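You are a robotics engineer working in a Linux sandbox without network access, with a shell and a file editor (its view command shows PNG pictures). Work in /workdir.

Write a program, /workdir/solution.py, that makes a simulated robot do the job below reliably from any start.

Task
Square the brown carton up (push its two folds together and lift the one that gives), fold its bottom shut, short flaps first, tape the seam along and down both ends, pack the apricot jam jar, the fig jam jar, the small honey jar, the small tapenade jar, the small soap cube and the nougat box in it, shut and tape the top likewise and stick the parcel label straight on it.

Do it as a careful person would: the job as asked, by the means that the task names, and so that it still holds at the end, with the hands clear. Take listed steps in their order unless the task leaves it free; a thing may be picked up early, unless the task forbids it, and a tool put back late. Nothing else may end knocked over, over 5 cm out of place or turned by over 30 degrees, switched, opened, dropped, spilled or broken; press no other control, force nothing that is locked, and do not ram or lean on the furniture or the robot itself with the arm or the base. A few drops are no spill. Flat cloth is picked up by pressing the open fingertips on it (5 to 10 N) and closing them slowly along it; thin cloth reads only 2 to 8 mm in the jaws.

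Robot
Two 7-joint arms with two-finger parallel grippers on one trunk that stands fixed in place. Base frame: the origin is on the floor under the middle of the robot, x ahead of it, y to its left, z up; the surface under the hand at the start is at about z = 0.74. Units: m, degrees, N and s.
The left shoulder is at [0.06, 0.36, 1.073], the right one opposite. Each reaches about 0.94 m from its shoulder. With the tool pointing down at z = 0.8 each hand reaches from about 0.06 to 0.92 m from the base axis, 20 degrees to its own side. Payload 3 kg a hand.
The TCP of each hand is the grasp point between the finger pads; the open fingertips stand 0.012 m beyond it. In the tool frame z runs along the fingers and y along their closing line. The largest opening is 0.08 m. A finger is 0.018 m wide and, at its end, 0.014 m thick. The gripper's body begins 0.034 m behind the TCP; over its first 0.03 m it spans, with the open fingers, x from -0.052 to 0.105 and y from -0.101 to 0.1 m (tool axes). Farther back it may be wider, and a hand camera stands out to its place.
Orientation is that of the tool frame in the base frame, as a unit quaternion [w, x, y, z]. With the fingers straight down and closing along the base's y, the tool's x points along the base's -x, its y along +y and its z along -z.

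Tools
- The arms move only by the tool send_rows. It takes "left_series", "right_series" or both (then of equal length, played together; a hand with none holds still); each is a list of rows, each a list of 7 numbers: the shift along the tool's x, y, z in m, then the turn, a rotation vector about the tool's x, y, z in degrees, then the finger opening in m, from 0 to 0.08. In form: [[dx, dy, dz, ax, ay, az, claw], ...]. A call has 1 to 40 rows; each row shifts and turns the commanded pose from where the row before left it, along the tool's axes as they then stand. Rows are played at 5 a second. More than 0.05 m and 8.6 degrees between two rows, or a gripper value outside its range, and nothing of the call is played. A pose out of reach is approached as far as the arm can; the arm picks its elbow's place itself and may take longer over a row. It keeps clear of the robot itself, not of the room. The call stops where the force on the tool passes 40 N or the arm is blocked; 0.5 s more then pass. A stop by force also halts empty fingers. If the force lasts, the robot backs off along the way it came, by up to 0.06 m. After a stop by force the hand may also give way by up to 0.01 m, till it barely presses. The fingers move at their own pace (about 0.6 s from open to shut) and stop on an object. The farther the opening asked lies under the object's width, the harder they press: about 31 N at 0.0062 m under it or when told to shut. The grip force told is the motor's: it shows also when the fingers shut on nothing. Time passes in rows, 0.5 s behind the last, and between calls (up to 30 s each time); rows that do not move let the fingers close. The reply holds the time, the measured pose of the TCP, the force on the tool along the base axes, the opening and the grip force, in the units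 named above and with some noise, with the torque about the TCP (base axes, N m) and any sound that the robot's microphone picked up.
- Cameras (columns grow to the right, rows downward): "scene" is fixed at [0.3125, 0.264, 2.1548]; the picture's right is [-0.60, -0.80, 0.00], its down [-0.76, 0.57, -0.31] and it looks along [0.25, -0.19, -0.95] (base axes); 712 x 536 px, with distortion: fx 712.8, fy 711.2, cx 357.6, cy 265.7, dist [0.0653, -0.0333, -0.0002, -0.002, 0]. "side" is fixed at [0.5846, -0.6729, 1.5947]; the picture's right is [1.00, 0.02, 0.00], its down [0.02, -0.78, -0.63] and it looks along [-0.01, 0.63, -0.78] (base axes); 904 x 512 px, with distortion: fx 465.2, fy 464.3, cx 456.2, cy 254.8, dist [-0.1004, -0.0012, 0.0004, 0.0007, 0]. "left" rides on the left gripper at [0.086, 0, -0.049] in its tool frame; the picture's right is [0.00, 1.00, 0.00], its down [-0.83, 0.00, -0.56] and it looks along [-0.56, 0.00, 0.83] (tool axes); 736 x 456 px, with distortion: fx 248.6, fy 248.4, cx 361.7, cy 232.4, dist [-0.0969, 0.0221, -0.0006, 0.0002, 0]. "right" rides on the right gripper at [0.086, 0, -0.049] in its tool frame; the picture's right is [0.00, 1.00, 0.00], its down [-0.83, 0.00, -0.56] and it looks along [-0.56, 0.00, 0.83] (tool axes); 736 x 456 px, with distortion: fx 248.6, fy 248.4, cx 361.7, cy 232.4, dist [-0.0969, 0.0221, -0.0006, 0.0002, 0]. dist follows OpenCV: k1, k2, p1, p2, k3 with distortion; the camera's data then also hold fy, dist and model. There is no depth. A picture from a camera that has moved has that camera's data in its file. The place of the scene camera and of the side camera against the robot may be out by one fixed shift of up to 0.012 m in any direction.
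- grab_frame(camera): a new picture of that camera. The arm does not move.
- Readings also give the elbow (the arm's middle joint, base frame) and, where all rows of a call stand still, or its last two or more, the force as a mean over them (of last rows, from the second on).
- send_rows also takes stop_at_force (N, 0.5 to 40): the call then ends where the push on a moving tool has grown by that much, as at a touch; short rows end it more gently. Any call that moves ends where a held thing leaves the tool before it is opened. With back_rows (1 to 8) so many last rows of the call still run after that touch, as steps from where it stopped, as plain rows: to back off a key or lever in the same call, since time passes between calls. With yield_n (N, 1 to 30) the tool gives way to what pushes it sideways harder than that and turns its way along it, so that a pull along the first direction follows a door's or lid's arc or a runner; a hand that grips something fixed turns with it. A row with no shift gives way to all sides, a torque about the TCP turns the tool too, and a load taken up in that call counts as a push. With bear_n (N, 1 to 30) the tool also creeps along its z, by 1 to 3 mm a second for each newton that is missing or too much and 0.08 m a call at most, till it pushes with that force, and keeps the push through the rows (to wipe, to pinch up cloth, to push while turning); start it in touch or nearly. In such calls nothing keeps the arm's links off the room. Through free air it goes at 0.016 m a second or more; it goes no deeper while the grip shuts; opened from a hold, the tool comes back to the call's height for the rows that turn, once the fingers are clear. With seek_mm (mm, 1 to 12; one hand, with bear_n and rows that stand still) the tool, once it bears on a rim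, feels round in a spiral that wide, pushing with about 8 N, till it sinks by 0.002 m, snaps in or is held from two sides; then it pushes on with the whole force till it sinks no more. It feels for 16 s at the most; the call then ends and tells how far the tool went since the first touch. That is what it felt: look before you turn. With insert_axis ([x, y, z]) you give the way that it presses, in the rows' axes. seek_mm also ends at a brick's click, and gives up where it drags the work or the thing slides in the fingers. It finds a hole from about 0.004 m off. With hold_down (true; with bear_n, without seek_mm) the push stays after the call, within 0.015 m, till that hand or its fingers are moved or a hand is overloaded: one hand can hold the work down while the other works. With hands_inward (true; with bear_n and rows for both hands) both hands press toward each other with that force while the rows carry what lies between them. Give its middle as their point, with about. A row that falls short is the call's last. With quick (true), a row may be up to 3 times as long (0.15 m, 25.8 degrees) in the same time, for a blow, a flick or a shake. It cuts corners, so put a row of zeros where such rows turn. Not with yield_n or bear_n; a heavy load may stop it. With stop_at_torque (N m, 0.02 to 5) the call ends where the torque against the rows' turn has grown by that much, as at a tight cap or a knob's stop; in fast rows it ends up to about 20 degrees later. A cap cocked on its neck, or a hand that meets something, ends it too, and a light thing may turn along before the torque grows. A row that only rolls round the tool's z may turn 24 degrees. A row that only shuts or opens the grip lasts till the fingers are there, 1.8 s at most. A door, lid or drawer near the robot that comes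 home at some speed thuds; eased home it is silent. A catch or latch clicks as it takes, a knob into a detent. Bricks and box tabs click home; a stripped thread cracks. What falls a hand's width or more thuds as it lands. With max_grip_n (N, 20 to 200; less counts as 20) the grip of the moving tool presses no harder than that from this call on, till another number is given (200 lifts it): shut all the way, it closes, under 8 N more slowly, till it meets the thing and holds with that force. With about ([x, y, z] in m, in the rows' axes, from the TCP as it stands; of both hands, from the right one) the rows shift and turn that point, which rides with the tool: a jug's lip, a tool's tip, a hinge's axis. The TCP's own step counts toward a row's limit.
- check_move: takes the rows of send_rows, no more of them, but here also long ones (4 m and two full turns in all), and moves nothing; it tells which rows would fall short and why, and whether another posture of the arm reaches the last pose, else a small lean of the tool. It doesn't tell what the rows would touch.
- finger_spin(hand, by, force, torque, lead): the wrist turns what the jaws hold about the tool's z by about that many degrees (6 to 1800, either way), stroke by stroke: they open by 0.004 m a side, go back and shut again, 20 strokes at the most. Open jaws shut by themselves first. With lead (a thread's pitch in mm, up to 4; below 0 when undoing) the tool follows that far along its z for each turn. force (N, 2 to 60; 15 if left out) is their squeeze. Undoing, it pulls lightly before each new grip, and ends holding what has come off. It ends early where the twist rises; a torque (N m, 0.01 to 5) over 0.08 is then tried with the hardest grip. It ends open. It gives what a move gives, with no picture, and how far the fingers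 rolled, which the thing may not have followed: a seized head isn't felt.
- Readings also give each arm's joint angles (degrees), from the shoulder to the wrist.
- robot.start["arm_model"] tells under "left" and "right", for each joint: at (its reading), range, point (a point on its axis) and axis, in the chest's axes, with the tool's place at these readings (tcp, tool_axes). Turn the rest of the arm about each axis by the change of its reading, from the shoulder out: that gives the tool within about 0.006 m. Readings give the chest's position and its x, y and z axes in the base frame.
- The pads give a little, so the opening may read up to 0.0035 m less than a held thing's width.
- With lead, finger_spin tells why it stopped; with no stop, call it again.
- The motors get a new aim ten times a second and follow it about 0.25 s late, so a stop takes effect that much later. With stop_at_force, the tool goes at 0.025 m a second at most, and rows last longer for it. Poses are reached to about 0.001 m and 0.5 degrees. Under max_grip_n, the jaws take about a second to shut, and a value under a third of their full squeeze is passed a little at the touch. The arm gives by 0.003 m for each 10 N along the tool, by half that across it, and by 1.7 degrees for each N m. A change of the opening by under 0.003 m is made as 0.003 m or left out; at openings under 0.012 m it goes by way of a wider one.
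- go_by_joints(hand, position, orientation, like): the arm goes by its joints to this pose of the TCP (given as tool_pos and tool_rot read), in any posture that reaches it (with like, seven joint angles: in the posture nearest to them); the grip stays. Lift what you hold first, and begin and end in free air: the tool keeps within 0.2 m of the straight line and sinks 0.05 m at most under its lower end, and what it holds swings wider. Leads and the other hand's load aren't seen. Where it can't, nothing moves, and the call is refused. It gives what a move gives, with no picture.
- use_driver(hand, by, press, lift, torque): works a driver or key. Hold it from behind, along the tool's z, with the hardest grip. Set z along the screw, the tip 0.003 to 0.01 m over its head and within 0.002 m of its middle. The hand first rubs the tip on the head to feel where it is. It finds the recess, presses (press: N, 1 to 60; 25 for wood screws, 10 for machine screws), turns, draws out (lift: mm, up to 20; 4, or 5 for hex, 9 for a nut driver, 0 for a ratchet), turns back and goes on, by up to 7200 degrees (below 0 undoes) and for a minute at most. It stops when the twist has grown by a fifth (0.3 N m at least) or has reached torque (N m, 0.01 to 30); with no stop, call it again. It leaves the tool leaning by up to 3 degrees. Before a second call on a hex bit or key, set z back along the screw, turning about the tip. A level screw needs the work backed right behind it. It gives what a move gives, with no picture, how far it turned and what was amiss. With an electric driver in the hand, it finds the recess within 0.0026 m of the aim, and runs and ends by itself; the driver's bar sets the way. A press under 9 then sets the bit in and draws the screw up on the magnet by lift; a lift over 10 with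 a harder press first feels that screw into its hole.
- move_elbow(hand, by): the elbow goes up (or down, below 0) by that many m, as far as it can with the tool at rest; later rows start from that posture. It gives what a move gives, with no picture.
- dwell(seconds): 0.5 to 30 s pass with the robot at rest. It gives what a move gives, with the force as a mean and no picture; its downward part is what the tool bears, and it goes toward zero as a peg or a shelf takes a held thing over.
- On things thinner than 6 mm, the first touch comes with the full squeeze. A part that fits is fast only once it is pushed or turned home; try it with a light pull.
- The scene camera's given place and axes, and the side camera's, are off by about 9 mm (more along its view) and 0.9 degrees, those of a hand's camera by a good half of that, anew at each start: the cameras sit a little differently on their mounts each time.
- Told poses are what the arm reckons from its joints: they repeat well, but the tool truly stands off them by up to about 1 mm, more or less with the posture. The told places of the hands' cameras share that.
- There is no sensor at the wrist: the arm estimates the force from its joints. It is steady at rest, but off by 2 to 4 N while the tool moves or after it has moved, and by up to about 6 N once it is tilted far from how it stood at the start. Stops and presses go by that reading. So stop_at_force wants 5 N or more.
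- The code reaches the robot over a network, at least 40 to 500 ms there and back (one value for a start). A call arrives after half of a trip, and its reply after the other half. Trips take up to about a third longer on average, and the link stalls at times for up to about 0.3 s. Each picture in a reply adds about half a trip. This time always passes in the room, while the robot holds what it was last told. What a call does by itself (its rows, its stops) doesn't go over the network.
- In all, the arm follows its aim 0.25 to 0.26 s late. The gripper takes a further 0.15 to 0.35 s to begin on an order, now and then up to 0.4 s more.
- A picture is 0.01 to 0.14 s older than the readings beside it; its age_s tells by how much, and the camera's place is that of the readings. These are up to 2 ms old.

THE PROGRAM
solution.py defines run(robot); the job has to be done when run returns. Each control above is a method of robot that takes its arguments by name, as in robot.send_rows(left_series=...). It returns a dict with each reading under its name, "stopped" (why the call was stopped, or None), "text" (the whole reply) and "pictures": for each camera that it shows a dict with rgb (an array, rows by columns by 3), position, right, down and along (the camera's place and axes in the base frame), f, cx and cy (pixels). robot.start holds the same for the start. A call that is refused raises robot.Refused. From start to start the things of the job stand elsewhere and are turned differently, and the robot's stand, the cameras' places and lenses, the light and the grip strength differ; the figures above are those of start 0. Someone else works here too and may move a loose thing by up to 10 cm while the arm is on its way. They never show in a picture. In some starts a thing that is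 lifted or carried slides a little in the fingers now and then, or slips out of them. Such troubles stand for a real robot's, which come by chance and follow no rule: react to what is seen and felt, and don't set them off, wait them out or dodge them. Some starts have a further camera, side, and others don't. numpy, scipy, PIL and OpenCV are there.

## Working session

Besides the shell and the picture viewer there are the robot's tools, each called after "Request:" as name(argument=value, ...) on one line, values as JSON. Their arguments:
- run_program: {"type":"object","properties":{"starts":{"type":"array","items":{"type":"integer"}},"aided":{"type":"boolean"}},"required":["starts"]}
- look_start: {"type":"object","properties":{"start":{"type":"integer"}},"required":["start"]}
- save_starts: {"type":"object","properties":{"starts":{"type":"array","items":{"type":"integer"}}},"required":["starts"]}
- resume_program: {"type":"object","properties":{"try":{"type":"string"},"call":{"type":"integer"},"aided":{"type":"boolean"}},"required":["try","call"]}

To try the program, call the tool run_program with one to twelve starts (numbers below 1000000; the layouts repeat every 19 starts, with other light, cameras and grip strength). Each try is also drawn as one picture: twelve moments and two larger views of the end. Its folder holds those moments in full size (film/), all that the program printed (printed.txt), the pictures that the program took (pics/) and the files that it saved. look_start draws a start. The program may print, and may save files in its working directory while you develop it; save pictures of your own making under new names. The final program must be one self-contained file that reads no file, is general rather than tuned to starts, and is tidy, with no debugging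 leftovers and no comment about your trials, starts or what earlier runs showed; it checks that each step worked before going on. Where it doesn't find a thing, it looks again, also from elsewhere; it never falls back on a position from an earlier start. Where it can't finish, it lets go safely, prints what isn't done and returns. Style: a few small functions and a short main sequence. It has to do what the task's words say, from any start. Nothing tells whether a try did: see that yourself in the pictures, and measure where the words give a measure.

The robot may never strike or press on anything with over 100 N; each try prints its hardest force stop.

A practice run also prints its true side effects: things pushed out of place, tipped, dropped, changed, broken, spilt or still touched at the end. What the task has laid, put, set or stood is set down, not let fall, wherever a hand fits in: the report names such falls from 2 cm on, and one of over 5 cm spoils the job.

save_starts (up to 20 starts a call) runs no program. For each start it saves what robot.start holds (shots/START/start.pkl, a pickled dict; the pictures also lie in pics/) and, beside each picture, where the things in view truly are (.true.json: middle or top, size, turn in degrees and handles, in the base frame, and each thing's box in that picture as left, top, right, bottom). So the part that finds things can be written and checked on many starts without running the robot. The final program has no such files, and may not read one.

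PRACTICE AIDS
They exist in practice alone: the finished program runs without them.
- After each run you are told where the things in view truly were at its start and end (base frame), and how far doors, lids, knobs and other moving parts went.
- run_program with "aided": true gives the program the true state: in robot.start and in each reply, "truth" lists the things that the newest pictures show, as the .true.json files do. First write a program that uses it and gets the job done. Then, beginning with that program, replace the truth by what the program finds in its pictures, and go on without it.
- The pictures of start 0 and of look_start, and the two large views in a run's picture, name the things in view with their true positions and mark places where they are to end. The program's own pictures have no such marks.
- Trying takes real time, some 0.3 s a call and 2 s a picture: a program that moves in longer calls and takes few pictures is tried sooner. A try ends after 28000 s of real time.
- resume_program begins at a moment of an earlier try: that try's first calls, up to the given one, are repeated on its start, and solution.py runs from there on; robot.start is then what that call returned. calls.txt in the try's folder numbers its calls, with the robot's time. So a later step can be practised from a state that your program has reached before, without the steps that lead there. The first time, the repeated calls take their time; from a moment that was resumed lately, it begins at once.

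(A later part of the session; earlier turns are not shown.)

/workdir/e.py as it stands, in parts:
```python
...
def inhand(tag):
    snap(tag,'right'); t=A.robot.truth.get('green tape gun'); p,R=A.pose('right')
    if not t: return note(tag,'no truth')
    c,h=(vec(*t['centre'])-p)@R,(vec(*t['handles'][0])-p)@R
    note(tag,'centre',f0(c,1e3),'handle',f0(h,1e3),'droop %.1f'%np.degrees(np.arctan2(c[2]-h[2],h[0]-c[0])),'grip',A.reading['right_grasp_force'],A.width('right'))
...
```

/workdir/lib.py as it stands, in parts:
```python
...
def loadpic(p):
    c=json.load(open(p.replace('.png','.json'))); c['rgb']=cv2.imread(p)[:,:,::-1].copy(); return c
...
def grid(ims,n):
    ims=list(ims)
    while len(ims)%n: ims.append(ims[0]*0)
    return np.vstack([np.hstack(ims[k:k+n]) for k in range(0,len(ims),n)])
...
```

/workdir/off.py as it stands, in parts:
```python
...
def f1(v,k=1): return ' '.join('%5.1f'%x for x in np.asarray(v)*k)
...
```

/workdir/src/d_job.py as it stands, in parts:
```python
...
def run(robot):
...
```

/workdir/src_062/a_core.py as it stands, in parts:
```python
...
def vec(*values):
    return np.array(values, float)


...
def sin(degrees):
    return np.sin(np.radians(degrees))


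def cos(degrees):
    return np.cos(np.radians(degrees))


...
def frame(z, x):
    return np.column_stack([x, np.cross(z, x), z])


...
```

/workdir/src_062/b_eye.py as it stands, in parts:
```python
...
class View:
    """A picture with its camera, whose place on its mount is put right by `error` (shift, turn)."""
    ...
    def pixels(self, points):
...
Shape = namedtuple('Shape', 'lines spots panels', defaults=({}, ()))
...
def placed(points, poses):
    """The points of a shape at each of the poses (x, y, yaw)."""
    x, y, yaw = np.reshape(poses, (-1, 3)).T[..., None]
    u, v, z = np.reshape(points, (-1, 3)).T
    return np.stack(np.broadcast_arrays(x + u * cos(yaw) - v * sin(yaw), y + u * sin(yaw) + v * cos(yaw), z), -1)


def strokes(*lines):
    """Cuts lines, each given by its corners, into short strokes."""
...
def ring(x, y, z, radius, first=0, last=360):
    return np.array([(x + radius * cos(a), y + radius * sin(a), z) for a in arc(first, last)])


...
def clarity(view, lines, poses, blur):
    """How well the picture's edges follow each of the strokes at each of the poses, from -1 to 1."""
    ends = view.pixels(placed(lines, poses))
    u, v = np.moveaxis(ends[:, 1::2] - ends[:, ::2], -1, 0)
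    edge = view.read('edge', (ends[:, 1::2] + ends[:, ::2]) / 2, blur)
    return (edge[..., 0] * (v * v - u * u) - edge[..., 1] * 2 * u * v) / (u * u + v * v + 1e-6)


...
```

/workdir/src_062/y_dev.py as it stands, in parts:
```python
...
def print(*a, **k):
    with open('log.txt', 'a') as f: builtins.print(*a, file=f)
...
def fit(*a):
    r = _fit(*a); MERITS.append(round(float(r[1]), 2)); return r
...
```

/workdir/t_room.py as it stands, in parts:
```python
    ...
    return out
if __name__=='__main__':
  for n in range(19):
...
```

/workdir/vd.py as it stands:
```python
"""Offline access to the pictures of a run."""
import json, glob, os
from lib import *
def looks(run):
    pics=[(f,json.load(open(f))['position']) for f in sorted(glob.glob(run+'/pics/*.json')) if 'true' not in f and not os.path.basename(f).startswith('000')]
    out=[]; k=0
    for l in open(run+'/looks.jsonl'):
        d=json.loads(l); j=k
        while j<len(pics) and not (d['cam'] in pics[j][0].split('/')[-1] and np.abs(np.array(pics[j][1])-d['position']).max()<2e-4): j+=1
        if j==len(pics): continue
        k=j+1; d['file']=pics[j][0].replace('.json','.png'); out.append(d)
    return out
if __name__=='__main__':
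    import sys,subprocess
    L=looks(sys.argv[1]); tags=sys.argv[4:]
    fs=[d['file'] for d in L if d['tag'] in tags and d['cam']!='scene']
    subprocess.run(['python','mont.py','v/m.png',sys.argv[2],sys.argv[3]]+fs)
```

```bash
cd /workdir && ls runs/063_start58 runs/063_start58/film; sed -n 50,56p runs/063_start58/calls.txt | cut -c1-400; ls runs | tail -70 | tr '\n' ' '; ./L 063_start67 "" 170 | grep -a "find tape gun"
```

```text
runs/063_start58:
calls.txt
film
film.png
log.txt
looks.jsonl
pics
printed.txt
solution.py

runs/063_start58/film:
00_0s.png
01_11s.png
02_17s.png
03_37s.png
04_59s.png
05_65s.png
06_88s.png
07_95s.png
08_108s.png
09_124s.png
10_131s.png
11_139s.png
50 92.0 s send_rows
51 94.9 s send_rows
52 96.5 s send_rows
53 98.4 s send_rows
54 100.4 s send_rows
55 102.3 s send_rows
56 104.4 s send_rows
047_start11 048_start11 048_start15 048_start6 049_start11 049_start15 049_start3 049_start6 050_start11 051_start11 052_start11 053_start11 054_start11 054_start15 054_start6 055_start15 056_start15 056_start6 057_start6 058_start38 058_start39 058_start41 058_start46 058_start50 058_start52 058_start54 058_start56 059_start38 059_start39 059_start41 059_start44 059_start46 059_start47 059_start50 059_start52 059_start54 059_start56 060_start0 060_start11 060_start13 060_start15 060_start16 060_start4 060_start8 060_start9 061_start0 061_start11 061_start13 061_start4 061_start8 061_start9 062_start57 062_start58 062_start59 062_start60 062_start61 062_start62 062_start63 062_start64 062_start65 062_start66 062_start67 062_start68 063_start57 063_start58 063_start59 063_start61 063_start62 063_start65 063_start67  > 3 find tape gun 617,-226,-8 n0 true 609,-227,769 y-9 t0 [.89] 5s
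 > 5 find tape gun 616,-228,-8 n0 true 609,-227,769 y-9 t0 [.92] 4s
 > 18 find tape gun 618,-225,-7 n0 true 610,-225,769 y-8 t0 [.93] 4s
 > 18 find tape gun 618,-225,-7 n0 true 610,-225,769 y-8 t0 [.93] 4s
 > 31 find tape gun 618,-223,-7 n0 true 611,-223,769 y-7 t0 [.92] 4s
 > 31 find tape gun 618,-223,-7 n0 true 611,-223,769 y-7 t0 [.92] 4s
 > 44 find tape gun 634,-223,-6 n0 true 626,-222,769 y-7 t0 [.92] 4s
 > 53 find tape gun 617,-225,-7 n0 true 610,-224,769 y-8 t0 [.92] 4s
 > 55 find tape gun 617,-225,-7 n0 true 610,-224,769 y-8 t0 [.93] 4s
 > 68 find tape gun 618,-224,-7 n0 true 611,-223,769 y-8 t0 [.91] 4s
 > 68 find tape gun 618,-224,-7 n0 true 611,-223,769 y-8 t0 [.91] 4s
 > 81 find tape gun 619,-222,-7 n0 true 611,-221,769 y-7 t0 [.93] 5s
 > 81 find tape gun 619,-222,-7 n0 true 611,-221,769 y-7 t0 [.93] 4s
 > 94 find tape gun 620,-220,-7 n0 true 612,-220,769 y-7 t0 [.93] 4s
```

```bash
cd /workdir && for r in runs/058_* runs/059_* runs/062_*; do echo -n "$r: "; grep -aE "^#[0-9]+ (roll|grip_gun|take_gun|seal)" $r/log.txt | grep -aoE "w [0-9.]+" | head -12 | awk '{printf "%s ", $2}'; echo -n " | "; grep -a "> tape" $r/log.txt | tr '\n' ' ' | cut -c1-120; echo; done
```

```text
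runs/058_start38:  | 
runs/058_start39:  | 
runs/058_start41:  | 
runs/058_start46:  | 
runs/058_start50:  | 
runs/058_start52:  | 
runs/058_start54:  | 
runs/058_start56:  | 
runs/059_start38: 22.0 0.0 10 22.0 22.0 22.0 22.0 22.0 22.0 22.0 22.0 22.0  |    > tape True [np.float64(0.0), np.float64(1.0)] 

runs/059_start39: 22.0 0.0 4 22.0 22.0 22.0 22.0 22.0 22.0 22.0 22.0 22.0  | 
runs/059_start41: 21.9 21.9 21.9 21.9 21.9 21.9 21.9 21.9 21.9 21.9 21.9 21.9  |    > tape True [np.float64(1.0), np.float64(1.0)]    > tape True [np.float64(1.0), np.float64(1.0)] 

runs/059_start44: 21.8 21.8 21.8 21.8 22.1 22.1 21.8 22.1 28.8 21.8 21.8 22.1  | 
runs/059_start46: 21.9 21.9 21.9 21.9 21.9 21.9 21.9 21.9 22.0 21.9 21.9 21.9  |    > tape True [np.float64(0.0), np.float64(1.0)] 

runs/059_start47: 21.9 21.9 21.9 21.9 21.9 21.9 21.9 21.9 21.9 21.9 21.9 21.9  |    > tape True [np.float64(1.0), np.float64(1.0)]    > tape True [np.float64(1.0), np.float64(1.0)] 

runs/059_start50: 21.8 21.8 21.8 21.8 21.8 21.8 21.8 22.1 22.1 21.8 21.8 21.8  |    > tape True [np.float64(1.0), np.float64(1.0)]    > tape True [np.float64(1.0), np.float64(1.0)] 

runs/059_start52: 21.9 0.0 19  | 
runs/059_start54:  | 
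runs/059_start56: 21.8 21.8 21.8 21.8 21.8 21.8 21.8 22.1 22.1 21.8 21.8 21.8  |    > tape True [np.float64(1.0), np.float64(1.0)]    > tape True [np.float64(1.0), np.float64(1.0)] 

runs/062_start57:  | 
runs/062_start58: 22.0 22.0 22.0 22.0 22.0 22.0 22.0 22.0 22.1 22.1 22.1 22.3  | 
runs/062_start59: 22.0 22.0 22.0 22.0 22.0 22.0 22.0 22.2 22.2 22.4 22.4 22.7  | 
runs/062_start60: 21.9 0.0 12 22.0 22.0 21.9 21.9 21.9 21.9 21.9 21.9 22.0  | 
runs/062_start61: 22.0 22.0 22.0 22.0 22.0 22.0 22.0 22.2 22.4 22.4 22.0 22.0  | 
runs/062_start62: 21.8 21.8 21.8 21.8 21.8 21.8 21.8 21.8 21.8 21.8 21.8 21.8  | 
runs/062_start63: 22.0 22.0 22.0 22.0 22.0 22.0 22.0 22.2 22.4 22.4 22.6 22.8  | 
runs/062_start64: 21.9 21.9 21.9 16 16  | 
runs/062_start65:  | 
runs/062_start66: 22.0 22.0 22.0 17 17  | 
runs/062_start67: 22.1 22.1 22.1 22.1 22.1 22.1 22.1 22.1 22.4 22.4 22.7 22.7  | 
runs/062_start68:  | 
```

```bash
cd /workdir && cat runs/063_start58/printed.txt | head -20; ./L 059_start38 "roll|press_roller|run_tape|seal|grip_gun|take_gun|lay_gun" 200 | sed -n '/== 3/,/== 4/p' | cut -c1-200
```

```text
== 3 shut and tape the bottom t=207.5
 > 96 see_carton 596,-5,-3 (90,90,90,90) | th 91 BB:90 FB:90 LB:90 RB:90 in 596,-7,900 y177 [.46] 1s
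 > 98 find tape gun 606,-290,-5 n0 true 606,-291,769 y-6 t0 [.91,.35] 6s
#99 grip_gun |r 561,-301,815 e 2,1,1 F -0,1,-0 | th 91 BB:90 FB:90 LB:90 RB:90 in 596,-7,900 y177
#100 grip_gun |r 561,-302,770 e 2,1,0 F 2,1,-0 | th 91 BB:90 FB:90 LB:90 RB:90 in 596,-7,900 y177
#101 grip_gun |r 561,-301,770 e 2,1,1 F 0,1,2 w 22.0 | th 91 BB:90 FB:90 LB:90 RB:90 in 596,-7,900 y177
#102 take_gun |r 580,-242,886 e -146,52,-103 F 1,0,-0 w .0 | th 91 BB:87 FB:87 LB:90 RB:90 in 596,-7,900 y177 STOP stopped in row 10 (right hand): the held thing left the tool; the commanded pose is n
Trouble: stopped in row 10 (right hand): the held thing left the tool; the commanded pose is now the measured one
 > 106 find tape gun 607,-253,-20 n0 true 607,-253,769 y-21 t0 [.9,.34] 6s
#107 grip_gun |r 559,-253,814 e 1,-1,-0 F 0,1,1 | th 91 BB:87 FB:87 LB:90 RB:90 in 596,-8,900 y177
#108 grip_gun |r 558,-253,769 e 0,-1,0 F 1,2,1 | th 91 BB:87 FB:87 LB:90 RB:90 in 596,-8,900 y177
#109 grip_gun |r 558,-253,769 e -0,-1,0 F 1,1,1 w 22.0 | th 91 BB:87 FB:87 LB:90 RB:90 in 596,-8,900 y177
#110 take_gun |r 726,-256,989 e 0,-0,-0 F 1,-0,-2 w 22.0 | th 91 BB:87 FB:87 LB:90 RB:90 in 596,-8,900 y177
#111 roll |r 793,-17,1034 e 1,-1,-0 F 0,-0,-2 w 22.0 | th 91 BB:87 FB:87 LB:90 RB:90 in 596,-8,900 y177
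#112 roll |r 787,-16,1034 e 1,-1,-0 F 1,-2,-4 w 22.0 | th 91 BB:87 FB:87 LB:90 RB:90 in 596,-7,900 y177
#113 roll |r 777,-15,1034 e 0,-1,0 F 1,-2,-2 w 22.0 | th 91 BB:87 FB:87 LB:90 RB:90 in 596,-7,900 y177
#114 roll |r 772,-15,1033 e 1,-0,-1 F 3,-2,-2 w 22.0 | th 91 BB:87 FB:87 LB:90 RB:90 in 595,-8,900 y177
#115 roll |r 771,-15,1033 e 1,-1,-0 F 6,-1,-3 w 22.0 | th 91 BB:87 FB:87 LB:90 RB:90 in 595,-8,900 y177
#116 roll |r 770,-15,1034 e 2,-1,-0 F 5,-0,-3 w 22.0 | th 91 BB:87 FB:87 LB:90 RB:90 in 595,-8,900 y177
#117 roll |r 768,-15,1085 e 1,-1,1 F 6,-0,-1 w 22.0 | th 91 BB:87 FB:87 LB:90 RB:90 in 594,-8,900 y177 NOTE ['rip']
#118 roll |r 764,-14,1100 e 1,-0,-0 F 0,-1,-3 w 22.0 | th 91 BB:87 FB:87 LB:90 RB:90 in 595,-8,900 y177
#119 roll |r 754,-13,1096 e 0,-0,-0 F 2,-0,2 w 22.0 | th 91 BB:90 FB:90 LB:90 RB:90 in 595,-8,900 y177
#120 roll |r 754,-14,1096 e 0,-0,1 F 2,-1,3 w 22.0 | th 91 BB:90 FB:90 LB:90 RB:90 in 595,-8,900 y177 NOTE ['rip']
#121 roll |r 754,-13,1096 e 0,-0,2 F 2,-1,6 w 22.0 | th 91 BB:90 FB:90 LB:90 RB:90 in 595,-8,900 y177
#122 roll |r 682,-10,1101 e 0,-0,2 F 2,0,7 w 22.0 | th 91 BB:90 FB:90 LB:90 RB:90 in 595,-8,900 y177 NOTE ['rip,rip']
#123 run_tape |l 580,54,922 e 1,-1,5 F -1,-0,-2 | th 91 BB:90 FB:90 LB:90 RB:90 in 595,-8,900 y177
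#124 roll |r 387,6,1060 e 21,-1,10 F 2,1,6 w 22.0 | th 91 BB:90 FB:90 LB:90 RB:90 in 595,-8,900 y177 NOTE ['rip,rip,rip,rip,rip']
#125 roll |r 367,8,1049 e 0,-0,0 F -1,-1,4 w 22.0 | th 91 BB:90 FB:90 LB:90 RB:90 in 595,-8,900 y177 NOTE ['rip']
#126 roll |r 290,12,973 e 0,-0,-0 F 2,-0,-2 w 22.0 | th 91 BB:90 FB:90 LB:90 RB:90 in 595,-8,900 y177
#127 roll |r 296,12,973 e 1,0,-0 F 0,-0,-3 w 22.0 | th 91 BB:90 FB:90 LB:90 RB:90 in 595,-8,900 y177
#128 roll |r 302,11,972 e -0,0,-1 F 1,0,-2 w 22.0 | th 91 BB:90 FB:90 LB:90 RB:90 in 595,-8,900 y177
#129 roll |r 304,12,972 e -0,0,-1 F 1,-1,-4 w 22.0 | th 91 BB:90 FB:90 LB:90 RB:90 in 595,-8,900 y177
#130 roll |r 306,12,972 e -0,1,-1 F 1,-0,-2 w 22.0 | th 91 BB:90 FB:90 LB:90 RB:90 in 596,-8,900 y177
#131 roll |r 308,11,973 e -0,0,-0 F 1,-1,-4 w 22.0 | th 91 BB:90 FB:90 LB:90 RB:90 in 598,-8,900 y177
#132 roll |r 310,11,972 e -0,0,-1 F 0,-1,-2 w 22.0 | th 91 BB:90 FB:90 LB:90 RB:90 in 600,-8,900 y176
#133 roll |r 311,11,972 e -1,0,-1 F 0,-1,-2 w 22.0 | th 91 BB:90 FB:90 LB:90 RB:90 in 600,-8,900 y176
#134 roll |r 313,11,926 e 1,0,-1 F 1,-2,-1 w 22.0 | th 91 BB:90 FB:90 LB:90 RB:90 in 602,-8,900 y176
#135 roll |r 405,6,1026 e -0,0,-0 F 0,-1,-4 w 22.0 | th 91 BB:90 FB:90 LB:90 RB:90 in 606,-8,900 y176
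#136 roll |r 382,-124,1044 e -0,-0,-0 F -1,-1,-2 w 22.0 | th 91 BB:90 FB:90 LB:90 RB:90 in 606,-8,900 y176 NOTE ['snap']
#140 lay_gun |r 560,-304,793 e 1,-2,-1 F 1,0,-5 w 22.0 | th 91 BB:90 FB:90 RB:90 in 606,-8,900 y176
#141 lay_gun |r 560,-304,769 e 1,-2,0 F 0,1,-3 w 22.0 | th 91 BB:90 FB:90 RB:90 in 606,-8,900 y176
#142 lay_gun |r 560,-304,768 e 1,-2,-1 F 0,1,0 | th 91 BB:90 FB:90 RB:90 in 606,-8,900 y176
#143 lay_gun |r 560,-304,919 e 1,-1,0 F 1,1,0 | th 91 BB:90 FB:90 RB:90 in 606,-8,900 y176
 > 145 find tape gun 608,-290,-4 n0 true 607,-291,769 y-5 t0 [.91,.35] 6s
 > 148 see_carton 607,-7,-3 (90,90,90,90) | th 91 BB:90 FB:90 LB:90 RB:90 in 606,-8,900 y176 [.48] 1s
 > tape True [np.float64(0.0),np.float64(1.0)]
FAILED the tape does not lie as it should
Stopped,as the tape does not lie as it should. Not done: shut and tape the bottom; turn the carton over; pack the apricot jam jar; pack the fig jam jar; pack the small honey jar; pack the small tapena
```

```bash
cd /workdir && cat off.py mont.py; grep -a NOTE runs/063_start{59,61,67,62}/log.txt | cut -c1-220 | head; python - <<'E'
import json
for s in (59,67):
    L=[json.loads(l) for l in open(f'runs/063_start{s}/looks.jsonl')]
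    print(s,[(i,l['tag']) for i,l in enumerate(L) if l['tag'].endswith('_up') or l['tag'].endswith('_grip')])
E
ls runs/063_start59/pics | head -50 | tr '\n' ' '
```

```text
import glob,json,time,pickle,os,sys
from lib import loadpic, grid
from vd import looks
def dbg(*a,**k): pass
exec(''.join(open(f).read() for f in sorted(glob.glob('src/[ab]*.py'))))
RUNS=[f'runs/058_start{s}' for s in (38,39,41,46,50,52,54,56)]+['runs/056_start6','runs/056_start15']
ERR=pickle.load(open('err.pkl','rb')) if os.path.exists('err.pkl') else {}
def view(run,d): return View(loadpic(d['file']),ERR.get((run,d['cam']),np.zeros(6)))
def tflat(L,i):
    for e in [L[i]]+L[i-1:i]+L[i+1:i+2]+L[i::-1]+L[i:]:
        t=e['truth'].get('brown carton inside')
        if t and e['tag'] in ('cal','flat'): y=t['yaw']; return vec(*(vec(*t['top']) + turn(Z, y) @ vec(0.07, 0.042, 0))[:2], y)
def draw(v,lines,pose,sc=1):
    im=cv2.resize(v.rgb[:,:,::-1],None,fx=sc,fy=sc,interpolation=cv2.INTER_CUBIC)
    for p in v.pixels(placed(lines.mean(1),pose)[0]): cv2.circle(im,tuple(int(x) for x in (p+0.5)*sc),1,(0,255,0),-1)
    return im
def f1(v,k=1): return ' '.join('%5.1f'%x for x in np.asarray(v)*k)
K=vec(1e3,1e3,1)
def ttruth(L,i):
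    T={}
    for e in L[max(0,i-1):i+2]:
        if e['tag']==L[i]['tag']: T.update(e['truth'])
    return T
def tbox(L,i,base):
    T=ttruth(L,i); t=T.get('brown carton inside')
    if not t: return None,None
    b=vec(*t['top'][:2],(t['yaw']-base+90)%180-90+base); R=turn(Z,b[2]); an=[np.nan]*4
    for k,f in T.items():
        if 'flap' in k and 'pivot' in f and f['pivot'][2]>0.83 and ('bottom' in k)==(L[i]['tag'][0]=='b' or t['top'][2]>0.85):
            u=R.T@(vec(*f['pivot'])-vec(*b[:2],0)); an[int(u[0]>0) if abs(u[0])>0.09 else 2+int(u[1]<0)]=f['now']
    return b,vec(*an)
STATES={'b_open':(ON_FLAPS,90,(0,0,0,0)),'b_short':(ON_FLAPS,90,(53,53,0,0)),'b_swung':(ON_FLAPS,0,(53,53,0,0)),'b_spread':(ON_FLAPS,0,(53,53,-27,-27)),
 'held':(None,0,(90,)*4),'b_taped':(ON_FLAPS,0,(90,)*4),'t_open':(ON_BOTTOM,0,(0,)*4),'t_long':(ON_BOTTOM,0,(0,0,-76,-70)),'t_spread':(ON_BOTTOM,0,(-50,-50,-76,-70)),'t_packed':(ON_BOTTOM,0,(-50,-50,-76,-70)),
 't_short':(ON_BOTTOM,0,(57,57,-76,-70)),'t_raised':(ON_BOTTOM,0,(57,57,-27,-27)),'t_taped':(ON_BOTTOM,0,(90,)*4)}
def boxcases(runs=None):
  for run in runs or RUNS:
    L=looks(run); top=False
    for i,d in enumerate(L):
        top|=d['tag']=='t_open'
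        if d['tag'] in STATES and L[i-1]['tag']!=d['tag']:
            H,base,an=STATES[d['tag']]; H=H or (ON_BOTTOM if top else ON_FLAPS)
            b,ta=tbox(L,i,base)
            if b is None: continue
            yield run,d['tag'],[view(run,e) for e in L[i:i+2] if e['tag']==d['tag'] and e['cam']!='scene'],H,an,b,ta
import sys,glob
from lib import *
# usage: mont.py out ncols scale files...
out,n,sc=sys.argv[1],int(sys.argv[2]),float(sys.argv[3])
ims=[]
for f in sys.argv[4:]:
    im=cv2.imread(f); 
    ims.append((f,im))
h=int(456*sc); w=int(736*sc); o=[]
for f,im in ims:
    k=min(h/im.shape[0],w/im.shape[1]); im=cv2.resize(im,None,fx=k,fy=k,interpolation=cv2.INTER_AREA if k<1 else cv2.INTER_CUBIC)
    c=np.zeros((h,w,3),np.uint8); c[:im.shape[0],:im.shape[1]]=im[:h,:w]
    cv2.putText(c,f.split('/')[-1][:-4],(5,18),0,0.6,(0,255,0),2); o.append(c)
cv2.imwrite(out,grid(o,n))
59 [(2, 'old_grip'), (3, 'old_up'), (6, 'new_grip'), (7, 'new_up'), (10, 'new200_grip'), (11, 'new200_up'), (14, 'tilt8_grip'), (15, 'tilt8_up'), (18, 'tilt12_grip'), (19, 'tilt12_up'), (22, 'tilt16_grip'), (23, 'tilt16_up')]
67 [(2, 'old_grip'), (3, 'old_up'), (6, 'new_grip'), (7, 'new_up'), (10, 'new200_grip'), (11, 'new200_up'), (16, 'tilt8_grip'), (17, 'tilt8_up'), (20, 'tilt12_grip'), (21, 'tilt12_up'), (24, 'tilt16_grip'), (25, 'tilt16_up')]
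000_left.json 000_left.png 000_right.json 000_right.png 000_scene.json 000_scene.png 000_side.json 000_side.png 003_right.json 003_right.png 006_right.json 006_right.png 012_right.json 012_right.png 015_right.json 015_right.png 018_right.json 018_right.png 024_right.json 024_right.png 029_right.json 029_right.png 032_right.json 032_right.png 035_right.json 035_right.png 041_right.json 041_right.png 046_right.json 046_right.png 049_right.json 049_right.png 052_right.json 052_right.png 058_right.json 058_right.png 063_right.json 063_right.png 066_right.json 066_right.png 069_right.json 069_right.png 074_right.json 074_right.png 079_right.json 079_right.png 082_right.json 082_right.png 084_right.json 084_right.png 
```

```bash
cd /workdir && python - <<'E'
from off import *
import subprocess
fs=[]
for s,tags in ((62,('new_grip','new_up')),(59,('new_up','tilt12_up')),(67,('new_up','new200_up'))):
    L=looks(f'runs/063_start{s}')
    fs+=[d['file'] for d in L if d['tag'] in tags]
print(fs)
subprocess.run(['python','mont.py','v/a.png','2','1.0',*fs])
E
```

```text
['runs/063_start62/pics/030_right.png', 'runs/063_start62/pics/034_right.png', 'runs/063_start59/pics/032_right.png', 'runs/063_start59/pics/082_right.png', 'runs/063_start67/pics/034_right.png', 'runs/063_start67/pics/052_right.png']
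```

View /workdir/v/a.png

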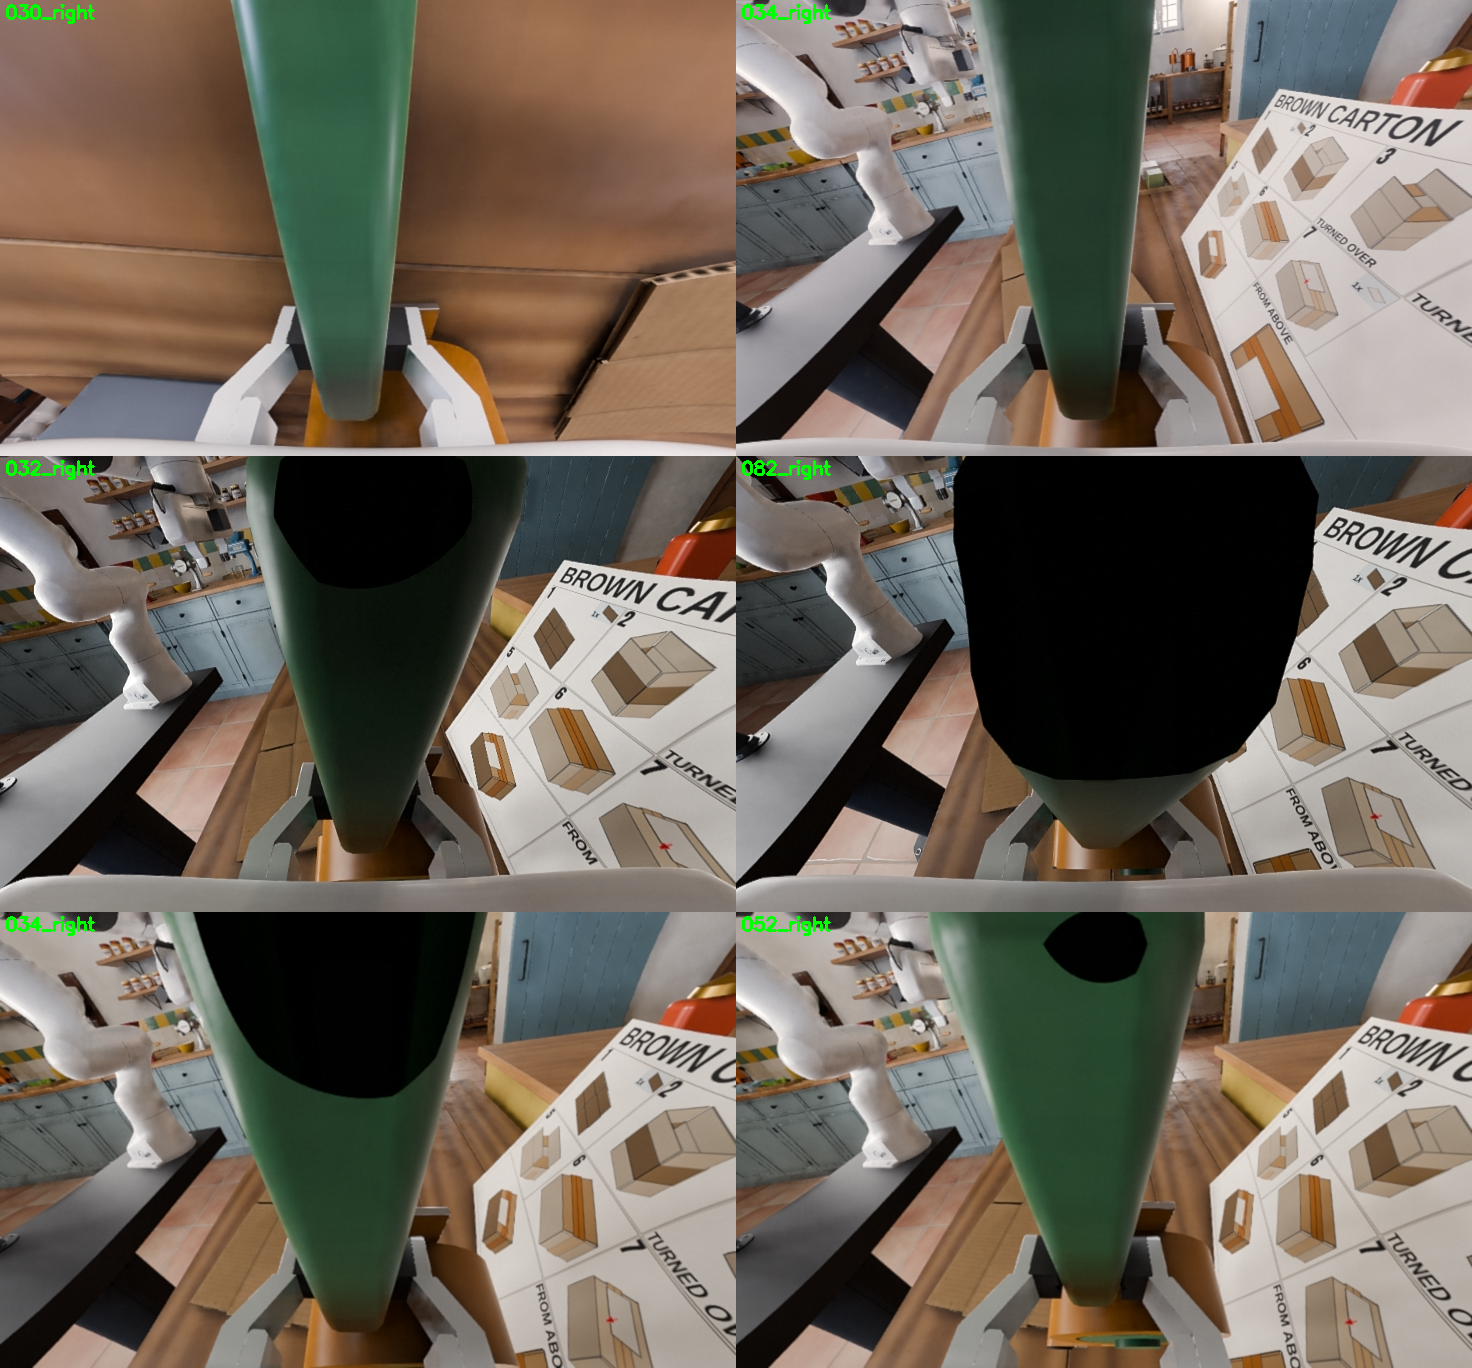

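```bash
cd /workdir && cat > t_hand.py <<'E'
from off import *
import re,copy
def errs(run):
    for l in open(run+'/log.txt'):
        if l.startswith('== 1'): return {h:vec(*e) for h,e in eval(l[l.index('STATE')+6:])['errors'].items()}
def cases():
    for s in (59,61,62,67):
        E=errs(f'runs/062_start{s}')['right']
        for d in looks(f'runs/063_start{s}'):
            if d['tag'].endswith(('_grip','_up','_back')) and 'green tape gun' in d['truth']:
                t=d['truth']['green tape gun']; p=vec(*d['pose'][1][:3]); R=vec(*d['pose'][1][3:12]).reshape(3,3)
                c,h=(vec(*t['centre'])-p)@R,(vec(*t['handles'][0])-p)@R
                a=np.degrees(np.arctan2(c[2]-h[2],h[0]-c[0]))
                v=View(loadpic(d['file']),E); ax=R@frame(-Y,X)
                v.place,v.axes=(v.place-p)@ax,ax.T@v.axes
                # pose of the nominal grasp point in the hand's x-z plane
                g=vec(h[0],h[2])-0.044*vec(cos(a),-sin(a))
                yield s,d['tag'],v,vec(*g,-a)
if __name__=='__main__':
    ims=[]
    for s,tag,v,T in cases():
        if tag in ('new_grip','new200_up') and s!=61:
            print(s,tag,f1(T,K),f1(v.place,1e3))
            im=cv2.resize(v.rgb[:,:,::-1],None,fx=1,fy=1)
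            L=[vec((-0.008,-0.016,y),(0.08,-0.016,y)) for y in(-0.011,0.011)]+[vec((-0.008,-0.016,-0.011),(-0.008,-0.016,0.011)),vec((0.008,0.027,-0.038),(0.008,0.027,0.016))]
            r=ring(-0.081,-0.025,0.024,0.054,-100,100)[:,[0,2,1]]
            for l in L+[r]:
                P=np.vstack([np.linspace(a,b,12) for a,b in zip(l,l[1:])])
                for p in v.pixels(placed(P,T)[0]): cv2.circle(im,tuple(int(x+0.5) for x in p),1,(255,0,255),-1)
            ims.append(im)
    cv2.imwrite('v/a.png',grid(ims,2))
E
python t_hand.py
```

```text
59 new_grip  -0.3  -0.6  -0.2  91.5 -56.3   1.7
59 new200_up   0.4  -0.7 -12.5  91.6 -56.0   2.0
62 new_grip   0.2  -0.3  -0.1  83.1 -50.7  -4.3
62 new200_up  -0.5  -0.7   0.0  83.4 -50.2  -4.6
67 new_grip  10.8   0.1  -0.0  87.1 -47.6  -3.3
67 new200_up  -2.2  10.1 -13.1  87.7 -47.6  -4.1
```

View /workdir/v/a.png

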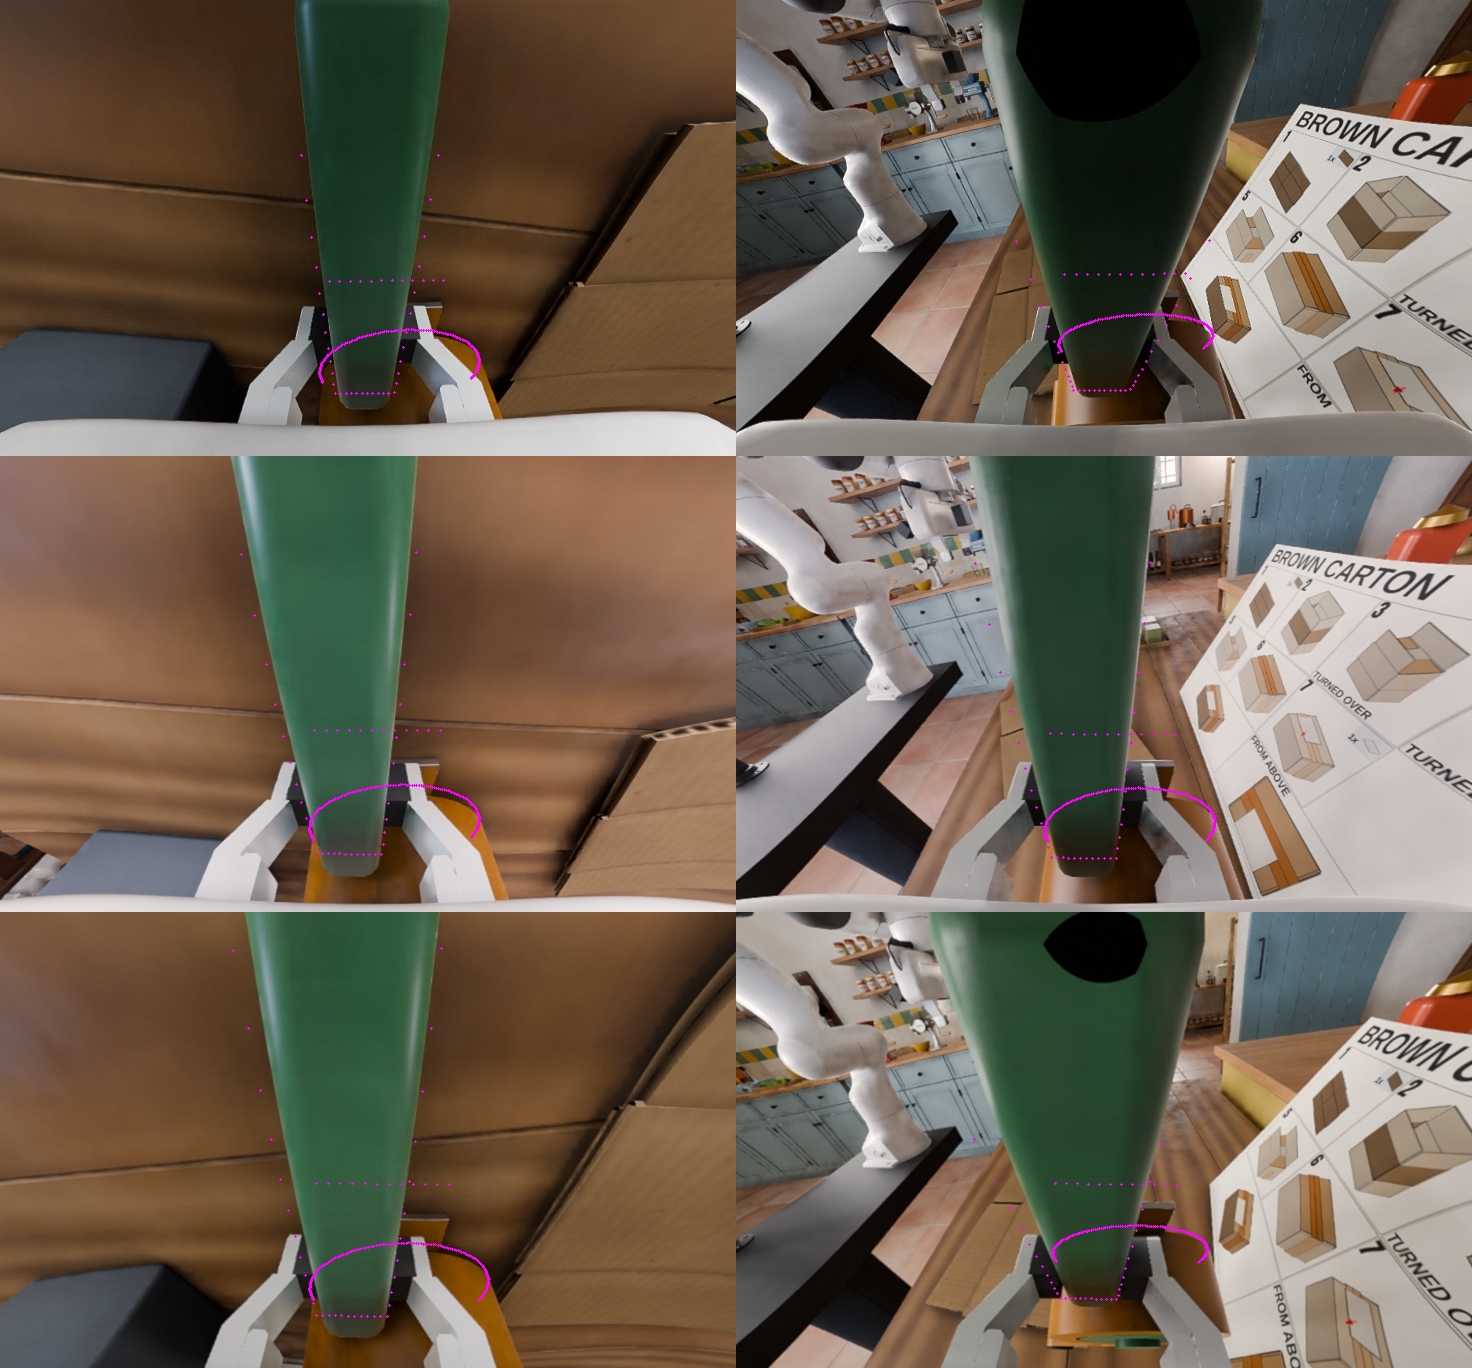

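```bash
cd /workdir && cat > t_hand2.py <<'E'
from t_hand import *
C=list(cases())
def sc(lines,sel=lambda T:True):
    return np.mean([clarity(v,strokes(*[l*5 for l in lines])/5,T,1.5).mean() for s,t,v,T in C if sel(T)])
for side in (1,-1):
    r=[(sc([vec((-0.02,-b,side*a),(0.06,-b,side*a))]),a,b) for a in np.arange(0.008,0.0125,0.0005) for b in np.arange(0.010,0.019,0.001)]
    print(side,np.round(sorted(r)[::-1][:5],4).tolist())
r=[(sc([vec((-e,-b,-0.005),(-e,-b,0.005))]),e,b) for e in np.arange(0.01,0.045,0.001) for b in np.arange(0.012,0.019,0.001)]
print('end',np.round(sorted(r)[::-1][:5],4).tolist())
r=[(sc([vec((-e,b,-0.028),(-e,b,-0.038))]),e,b) for e in np.arange(0.0,0.02,0.001) for b in np.arange(0.025,0.031,0.001)]
print('plate',np.round(sorted(r)[::-1][:5],4).tolist())
r=[(sc([ring(-e,-0.025,b,0.054,-75,-20)[:,[0,2,1]]]),e,b) for e in np.arange(0.075,0.09,0.001) for b in np.arange(0.021,0.028,0.001)]
print('rim',np.round(sorted(r)[::-1][:5],4).tolist())
E
python t_hand2.py
```

```text
1 [[0.6046, 0.0095, 0.015], [0.5984, 0.01, 0.014], [0.5889, 0.009, 0.015], [0.5702, 0.0105, 0.013], [0.5693, 0.0095, 0.014]]
-1 [[0.6571, 0.0095, 0.015], [0.6418, 0.01, 0.014], [0.6272, 0.01, 0.015], [0.6106, 0.0105, 0.014], [0.6081, 0.009, 0.016]]
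end [[0.5331, 0.027, 0.016], [0.5253, 0.028, 0.016], [0.524, 0.026, 0.016], [0.5152, 0.023, 0.017], [0.5082, 0.022, 0.017]]
plate [[0.4318, 0.011, 0.025], [0.4187, 0.01, 0.025], [0.4129, 0.012, 0.025], [0.4067, 0.012, 0.026], [0.4022, 0.013, 0.026]]
rim [[0.5866, 0.084, 0.022], [0.5862, 0.083, 0.022], [0.5814, 0.082, 0.021], [0.5788, 0.085, 0.023], [0.5739, 0.083, 0.021]]
```

```bash
cd /workdir && cat > t_hand3.py <<'E'
from t_hand import *
C=list(cases()); S=5
def shape(hx=0.05,w=1):
    sides=[vec((-0.022,-0.0145,y),(hx,-0.0145,y)) for y in(-0.00975,0.00975)]
    end=[vec((-0.027,-0.016,-0.006),(-0.027,-0.016,0.006))]
    plate=[vec((-0.009,z,-0.026),(-0.009,z,-0.038)) for z in (0.026,0.029)]
    rim=[ring(-0.082,-0.025,0.0235,0.054,-75,-20)[:,[0,2,1]]]
    return Shape(strokes(*[l*S for l in sides+(end+plate)*w+rim]))
def roller(p): return placed((-0.188,0,0),p)[0,0,:2]
for hx,w in ((0.06,1),(0.06,2),(0.05,2)):
  sh=shape(hx,w); out=[]
  for s,tag,v,T in C:
    u=copy.copy(v); u.place=v.place*S
    p,m=fit([u],sh,vec(0,0,0),(0.025*S,0.015*S,22)); p=p/vec(S,S,1)
    e=roller(p)-roller(T); out.append([*e*1e3,m,T[2]])
    if (hx,w)==(0.06,2): print(s,'%-12s'%tag,f1(T,K),'|',f1(p-T,K),'| roller',f1(e,1e3),'%.2f'%m)
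  out=np.array(out); print(hx,w,np.median(np.abs(out[:,:2]),0),np.percentile(np.abs(out[:,:2]),90,axis=0))
E
python t_hand3.py
```

```text
0.06 1 [3.625  2.1166] [16.0436 20.2431]
59 old_grip      -0.5  -0.3  -0.1 |  -1.1   0.3  -0.5 | roller  -1.1   2.1 0.89
59 old_up        -0.6   0.4 -14.3 |  -2.7   1.1  -0.0 | roller  -2.7   1.1 0.55
59 old_back      -0.6  -0.1 -10.7 |  -1.7   0.8   0.9 | roller  -2.2  -2.1 0.73
59 new_grip      -0.3  -0.6  -0.2 |  -1.2   0.5  -0.9 | roller  -1.1   3.6 0.89
59 new_up        -0.7  -0.3 -12.4 |  -4.2   1.6  -0.5 | roller  -3.8   3.2 0.58
59 new_back      -0.2   0.0  -8.6 |  -2.5   0.8  -0.7 | roller  -2.2   2.9 0.79
59 new200_grip   -0.5  -0.8  -0.0 |  -0.9   0.4  -0.8 | roller  -0.9   2.9 0.89
59 new200_up      0.4  -0.7 -12.5 |  -4.6   2.2   0.1 | roller  -4.7   1.8 0.57
59 new200_back   -0.3  -0.3  -8.6 |  -1.6   0.8  -0.5 | roller  -1.3   2.4 0.81
59 tilt8_grip     0.3  -2.4  -7.9 |  -1.7   0.7  -0.3 | roller  -1.6   1.7 0.81
59 tilt8_up      -0.3  -1.1 -18.5 |  -8.3 -10.5   2.2 | roller -10.4 -17.2 0.64
59 tilt8_back    -0.6  -2.0 -16.6 |  -2.3   0.9   0.0 | roller  -2.3   0.9 0.69
59 tilt12_grip   -0.5  -1.0 -12.1 |  -0.2   0.4   0.3 | roller  -0.4  -0.4 0.64
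59 tilt12_up     -0.8  -1.0 -19.5 | -13.6  -9.1   3.1 | roller -16.8 -18.9 0.65
59 tilt12_back   -0.6  -1.1 -20.1 | -24.5  -6.9   3.9 | roller -28.6 -19.2 0.61
59 tilt16_grip   -0.0  -0.9 -15.9 |  -0.9   0.4   0.2 | roller  -1.2  -0.4 0.73
59 tilt16_up     -0.4  -1.7 -19.2 | -12.9  -9.9   2.9 | roller -15.8 -19.0 0.67
59 tilt16_back   -0.9  -0.3 -20.3 | -23.5  -8.3   4.6 | roller -28.2 -22.8 0.60
61 old_grip      -0.9  -0.3  -0.1 |  -3.4  -0.2  -0.5 | roller  -3.4   1.3 0.72
61 old_up        -0.9  -1.2 -12.8 |  -5.0   2.7  -0.2 | roller  -4.9   3.3 0.58
61 old_back      -1.6  -0.4 -10.7 |  -4.3   1.4   0.3 | roller  -4.5   0.4 0.78
61 new_grip       0.5   0.1  -0.0 |  -2.9   0.5   1.3 | roller  -2.9  -3.7 0.72
61 new_up        -0.1   0.2 -11.7 |  -4.8   1.9  -0.2 | roller  -4.7   2.7 0.68
61 new_back      -0.8   0.9  -8.8 |  -4.5   0.1  -0.7 | roller  -4.1   2.4 0.80
61 new200_grip   -0.4   0.3   0.1 |  -2.8   0.7   1.5 | roller  -2.7  -4.2 0.70
61 new200_up     -0.3   0.0 -11.4 |  -4.9   2.1  -1.1 | roller  -4.1   5.8 0.70
61 new200_back   -0.3   0.9  -9.2 |  -4.5   1.0   1.1 | roller  -5.1  -2.5 0.75
61 tilt8_grip    -0.6  -0.7  -7.9 |  -3.4   0.4   0.1 | roller  -3.5   0.1 0.79
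61 tilt8_up       0.1  -0.4 -19.8 | -17.9  -9.8   4.4 | roller -22.3 -23.6 0.58
61 tilt8_back    -0.8  -0.3 -16.4 |  -3.4   0.4  -0.1 | roller  -3.3   0.8 0.66
61 tilt12_grip   -0.1  -1.0 -12.0 |  -3.8   0.5   1.1 | roller  -4.5  -3.0 0.73
61 tilt12_up     -0.4  -0.7 -20.0 |  -2.2   0.9  -0.4 | roller  -1.7   2.3 0.60
61 tilt12_back   -1.1  -0.1 -20.3 | -23.5  -8.8   4.7 | roller -28.2 -23.4 0.54
61 tilt16_grip   -1.3  -1.2 -15.7 |  -3.4   0.0   0.9 | roller  -4.1  -2.7 0.65
61 tilt16_up     -1.6  -1.0 -19.6 | -14.3  -9.8   4.2 | roller -18.4 -22.9 0.55
61 tilt16_back   -1.6  -0.9 -20.2 | -10.9 -12.1   4.9 | roller -15.7 -27.4 0.49
62 old_grip       0.1   0.0   0.1 |  -3.4  -0.7  -0.5 | roller  -3.4   1.1 0.86
62 old_up        -1.3  -0.8  -0.0 |  -4.4   2.2   0.5 | roller  -4.4   0.7 0.77
62 old_back      -0.8  -0.1   0.5 |  -3.5  -0.2  -0.7 | roller  -3.5   2.1 0.83
62 new_grip       0.2  -0.3  -0.1 |  -3.4  -0.5  -0.4 | roller  -3.4   0.9 0.87
62 new_up        -1.2  -1.3   0.1 |  -4.9   1.9  -0.8 | roller  -4.9   4.4 0.77
62 new_back      -0.5   0.3  -0.1 |  -3.3  -0.5  -0.6 | roller  -3.3   1.5 0.85
62 new200_grip   -0.5  -0.6  -0.0 |  -3.1  -0.6  -0.8 | roller  -3.1   1.9 0.86
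62 new200_up     -0.5  -0.7   0.0 |  -5.4   1.7  -0.5 | roller  -5.4   3.3 0.77
62 new200_back    0.4  -0.4  -0.2 |  -4.0  -0.1  -0.5 | roller  -4.0   1.6 0.84
62 tilt8_grip    -0.5  -1.5  -7.7 |  -2.7  -0.9  -0.4 | roller  -2.5   0.3 0.90
62 tilt8_up      -0.5  -2.4  -7.9 |  -3.5   1.4   0.0 | roller  -3.5   1.3 0.77
62 tilt8_back     0.0  -1.6  -7.5 |  -3.7  -0.5  -0.5 | roller  -3.5   1.1 0.86
62 tilt12_grip   -0.3  -1.0 -12.0 |  -3.4  -0.6  -0.2 | roller  -3.3   0.0 0.88
62 tilt12_up     -1.5  -1.5 -12.5 |  -3.0   0.8   0.4 | roller  -3.2  -0.3 0.74
62 tilt12_back    0.0  -0.4 -12.0 |  -3.3  -0.7   0.0 | roller  -3.3  -0.8 0.83
62 tilt16_grip   -0.1  -1.5 -15.8 |  -3.3  -0.6  -0.1 | roller  -3.2  -0.4 0.69
62 tilt16_up     -0.6  -1.8 -16.0 |  -2.5  -0.0  -0.1 | roller  -2.4   0.3 0.61
62 tilt16_back    0.0  -0.9 -15.7 | -10.4 -13.8   3.0 | roller -12.8 -23.4 0.50
67 old_grip      10.7   0.2  -0.0 |  -4.2   0.1  -0.7 | roller  -4.1   2.5 0.86
67 old_up         9.9  -1.6  -9.9 |  -4.4   2.1   0.9 | roller  -4.9  -0.8 0.64
67 old_back      10.3  -1.5 -11.1 |  -2.6   0.1   1.1 | roller  -3.3  -3.5 0.71
67 new_grip      10.8   0.1  -0.0 |  -3.5   0.4  -0.4 | roller  -3.5   1.8 0.84
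67 new_up        11.0  -1.4  -8.5 |  -4.7   1.5   0.1 | roller  -4.7   1.2 0.73
67 new_back      11.1  -1.4  -9.4 |  -3.5   0.5   0.4 | roller  -3.7  -0.7 0.71
67 new200_grip   11.4  -0.0  -0.1 |  -4.3   0.2  -0.5 | roller  -4.3   1.7 0.84
67 new200_up     -2.2  10.1 -13.1 |  -3.1   2.1   0.8 | roller  -3.6  -0.5 0.66
67 new200_back   -2.6  10.6  -5.5 |  -3.8   0.8   0.1 | roller  -3.9   0.6 0.78
67 tilt8_grip    10.9  -2.4  -8.2 |  -3.5   0.3   0.3 | roller  -3.6  -0.6 0.82
67 tilt8_up      10.3  -3.1 -14.2 |  -4.2   1.1  -0.7 | roller  -3.6   3.2 0.51
67 tilt8_back     9.8  -3.5 -17.2 | -21.2   9.2  -4.1 | roller -16.7  21.9 0.59
67 tilt12_grip   10.7  -2.3 -12.1 |  -3.3   0.2   0.8 | roller  -3.8  -2.3 0.65
67 tilt12_up     10.2  -3.3 -18.4 |  -1.1  -0.8   0.0 | roller  -1.2  -0.9 0.59
67 tilt12_back   10.8  -3.1 -18.5 | -20.5   6.8  -1.8 | roller -18.6  12.3 0.58
67 tilt16_grip   10.3  -2.9 -16.0 |  -3.6   0.1   0.1 | roller  -3.7  -0.2 0.51
67 tilt16_up     10.0  -3.0 -17.7 | -18.2   5.8  -1.8 | roller -16.3  11.4 0.59
67 tilt16_back   11.0  -3.6 -17.4 | -20.0   6.4  -2.3 | roller -17.6  13.5 0.59
0.06 2 [3.6569 2.1392] [16.7753 19.1705]
0.05 2 [3.6813 1.7034] [16.7101 19.0667]
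```

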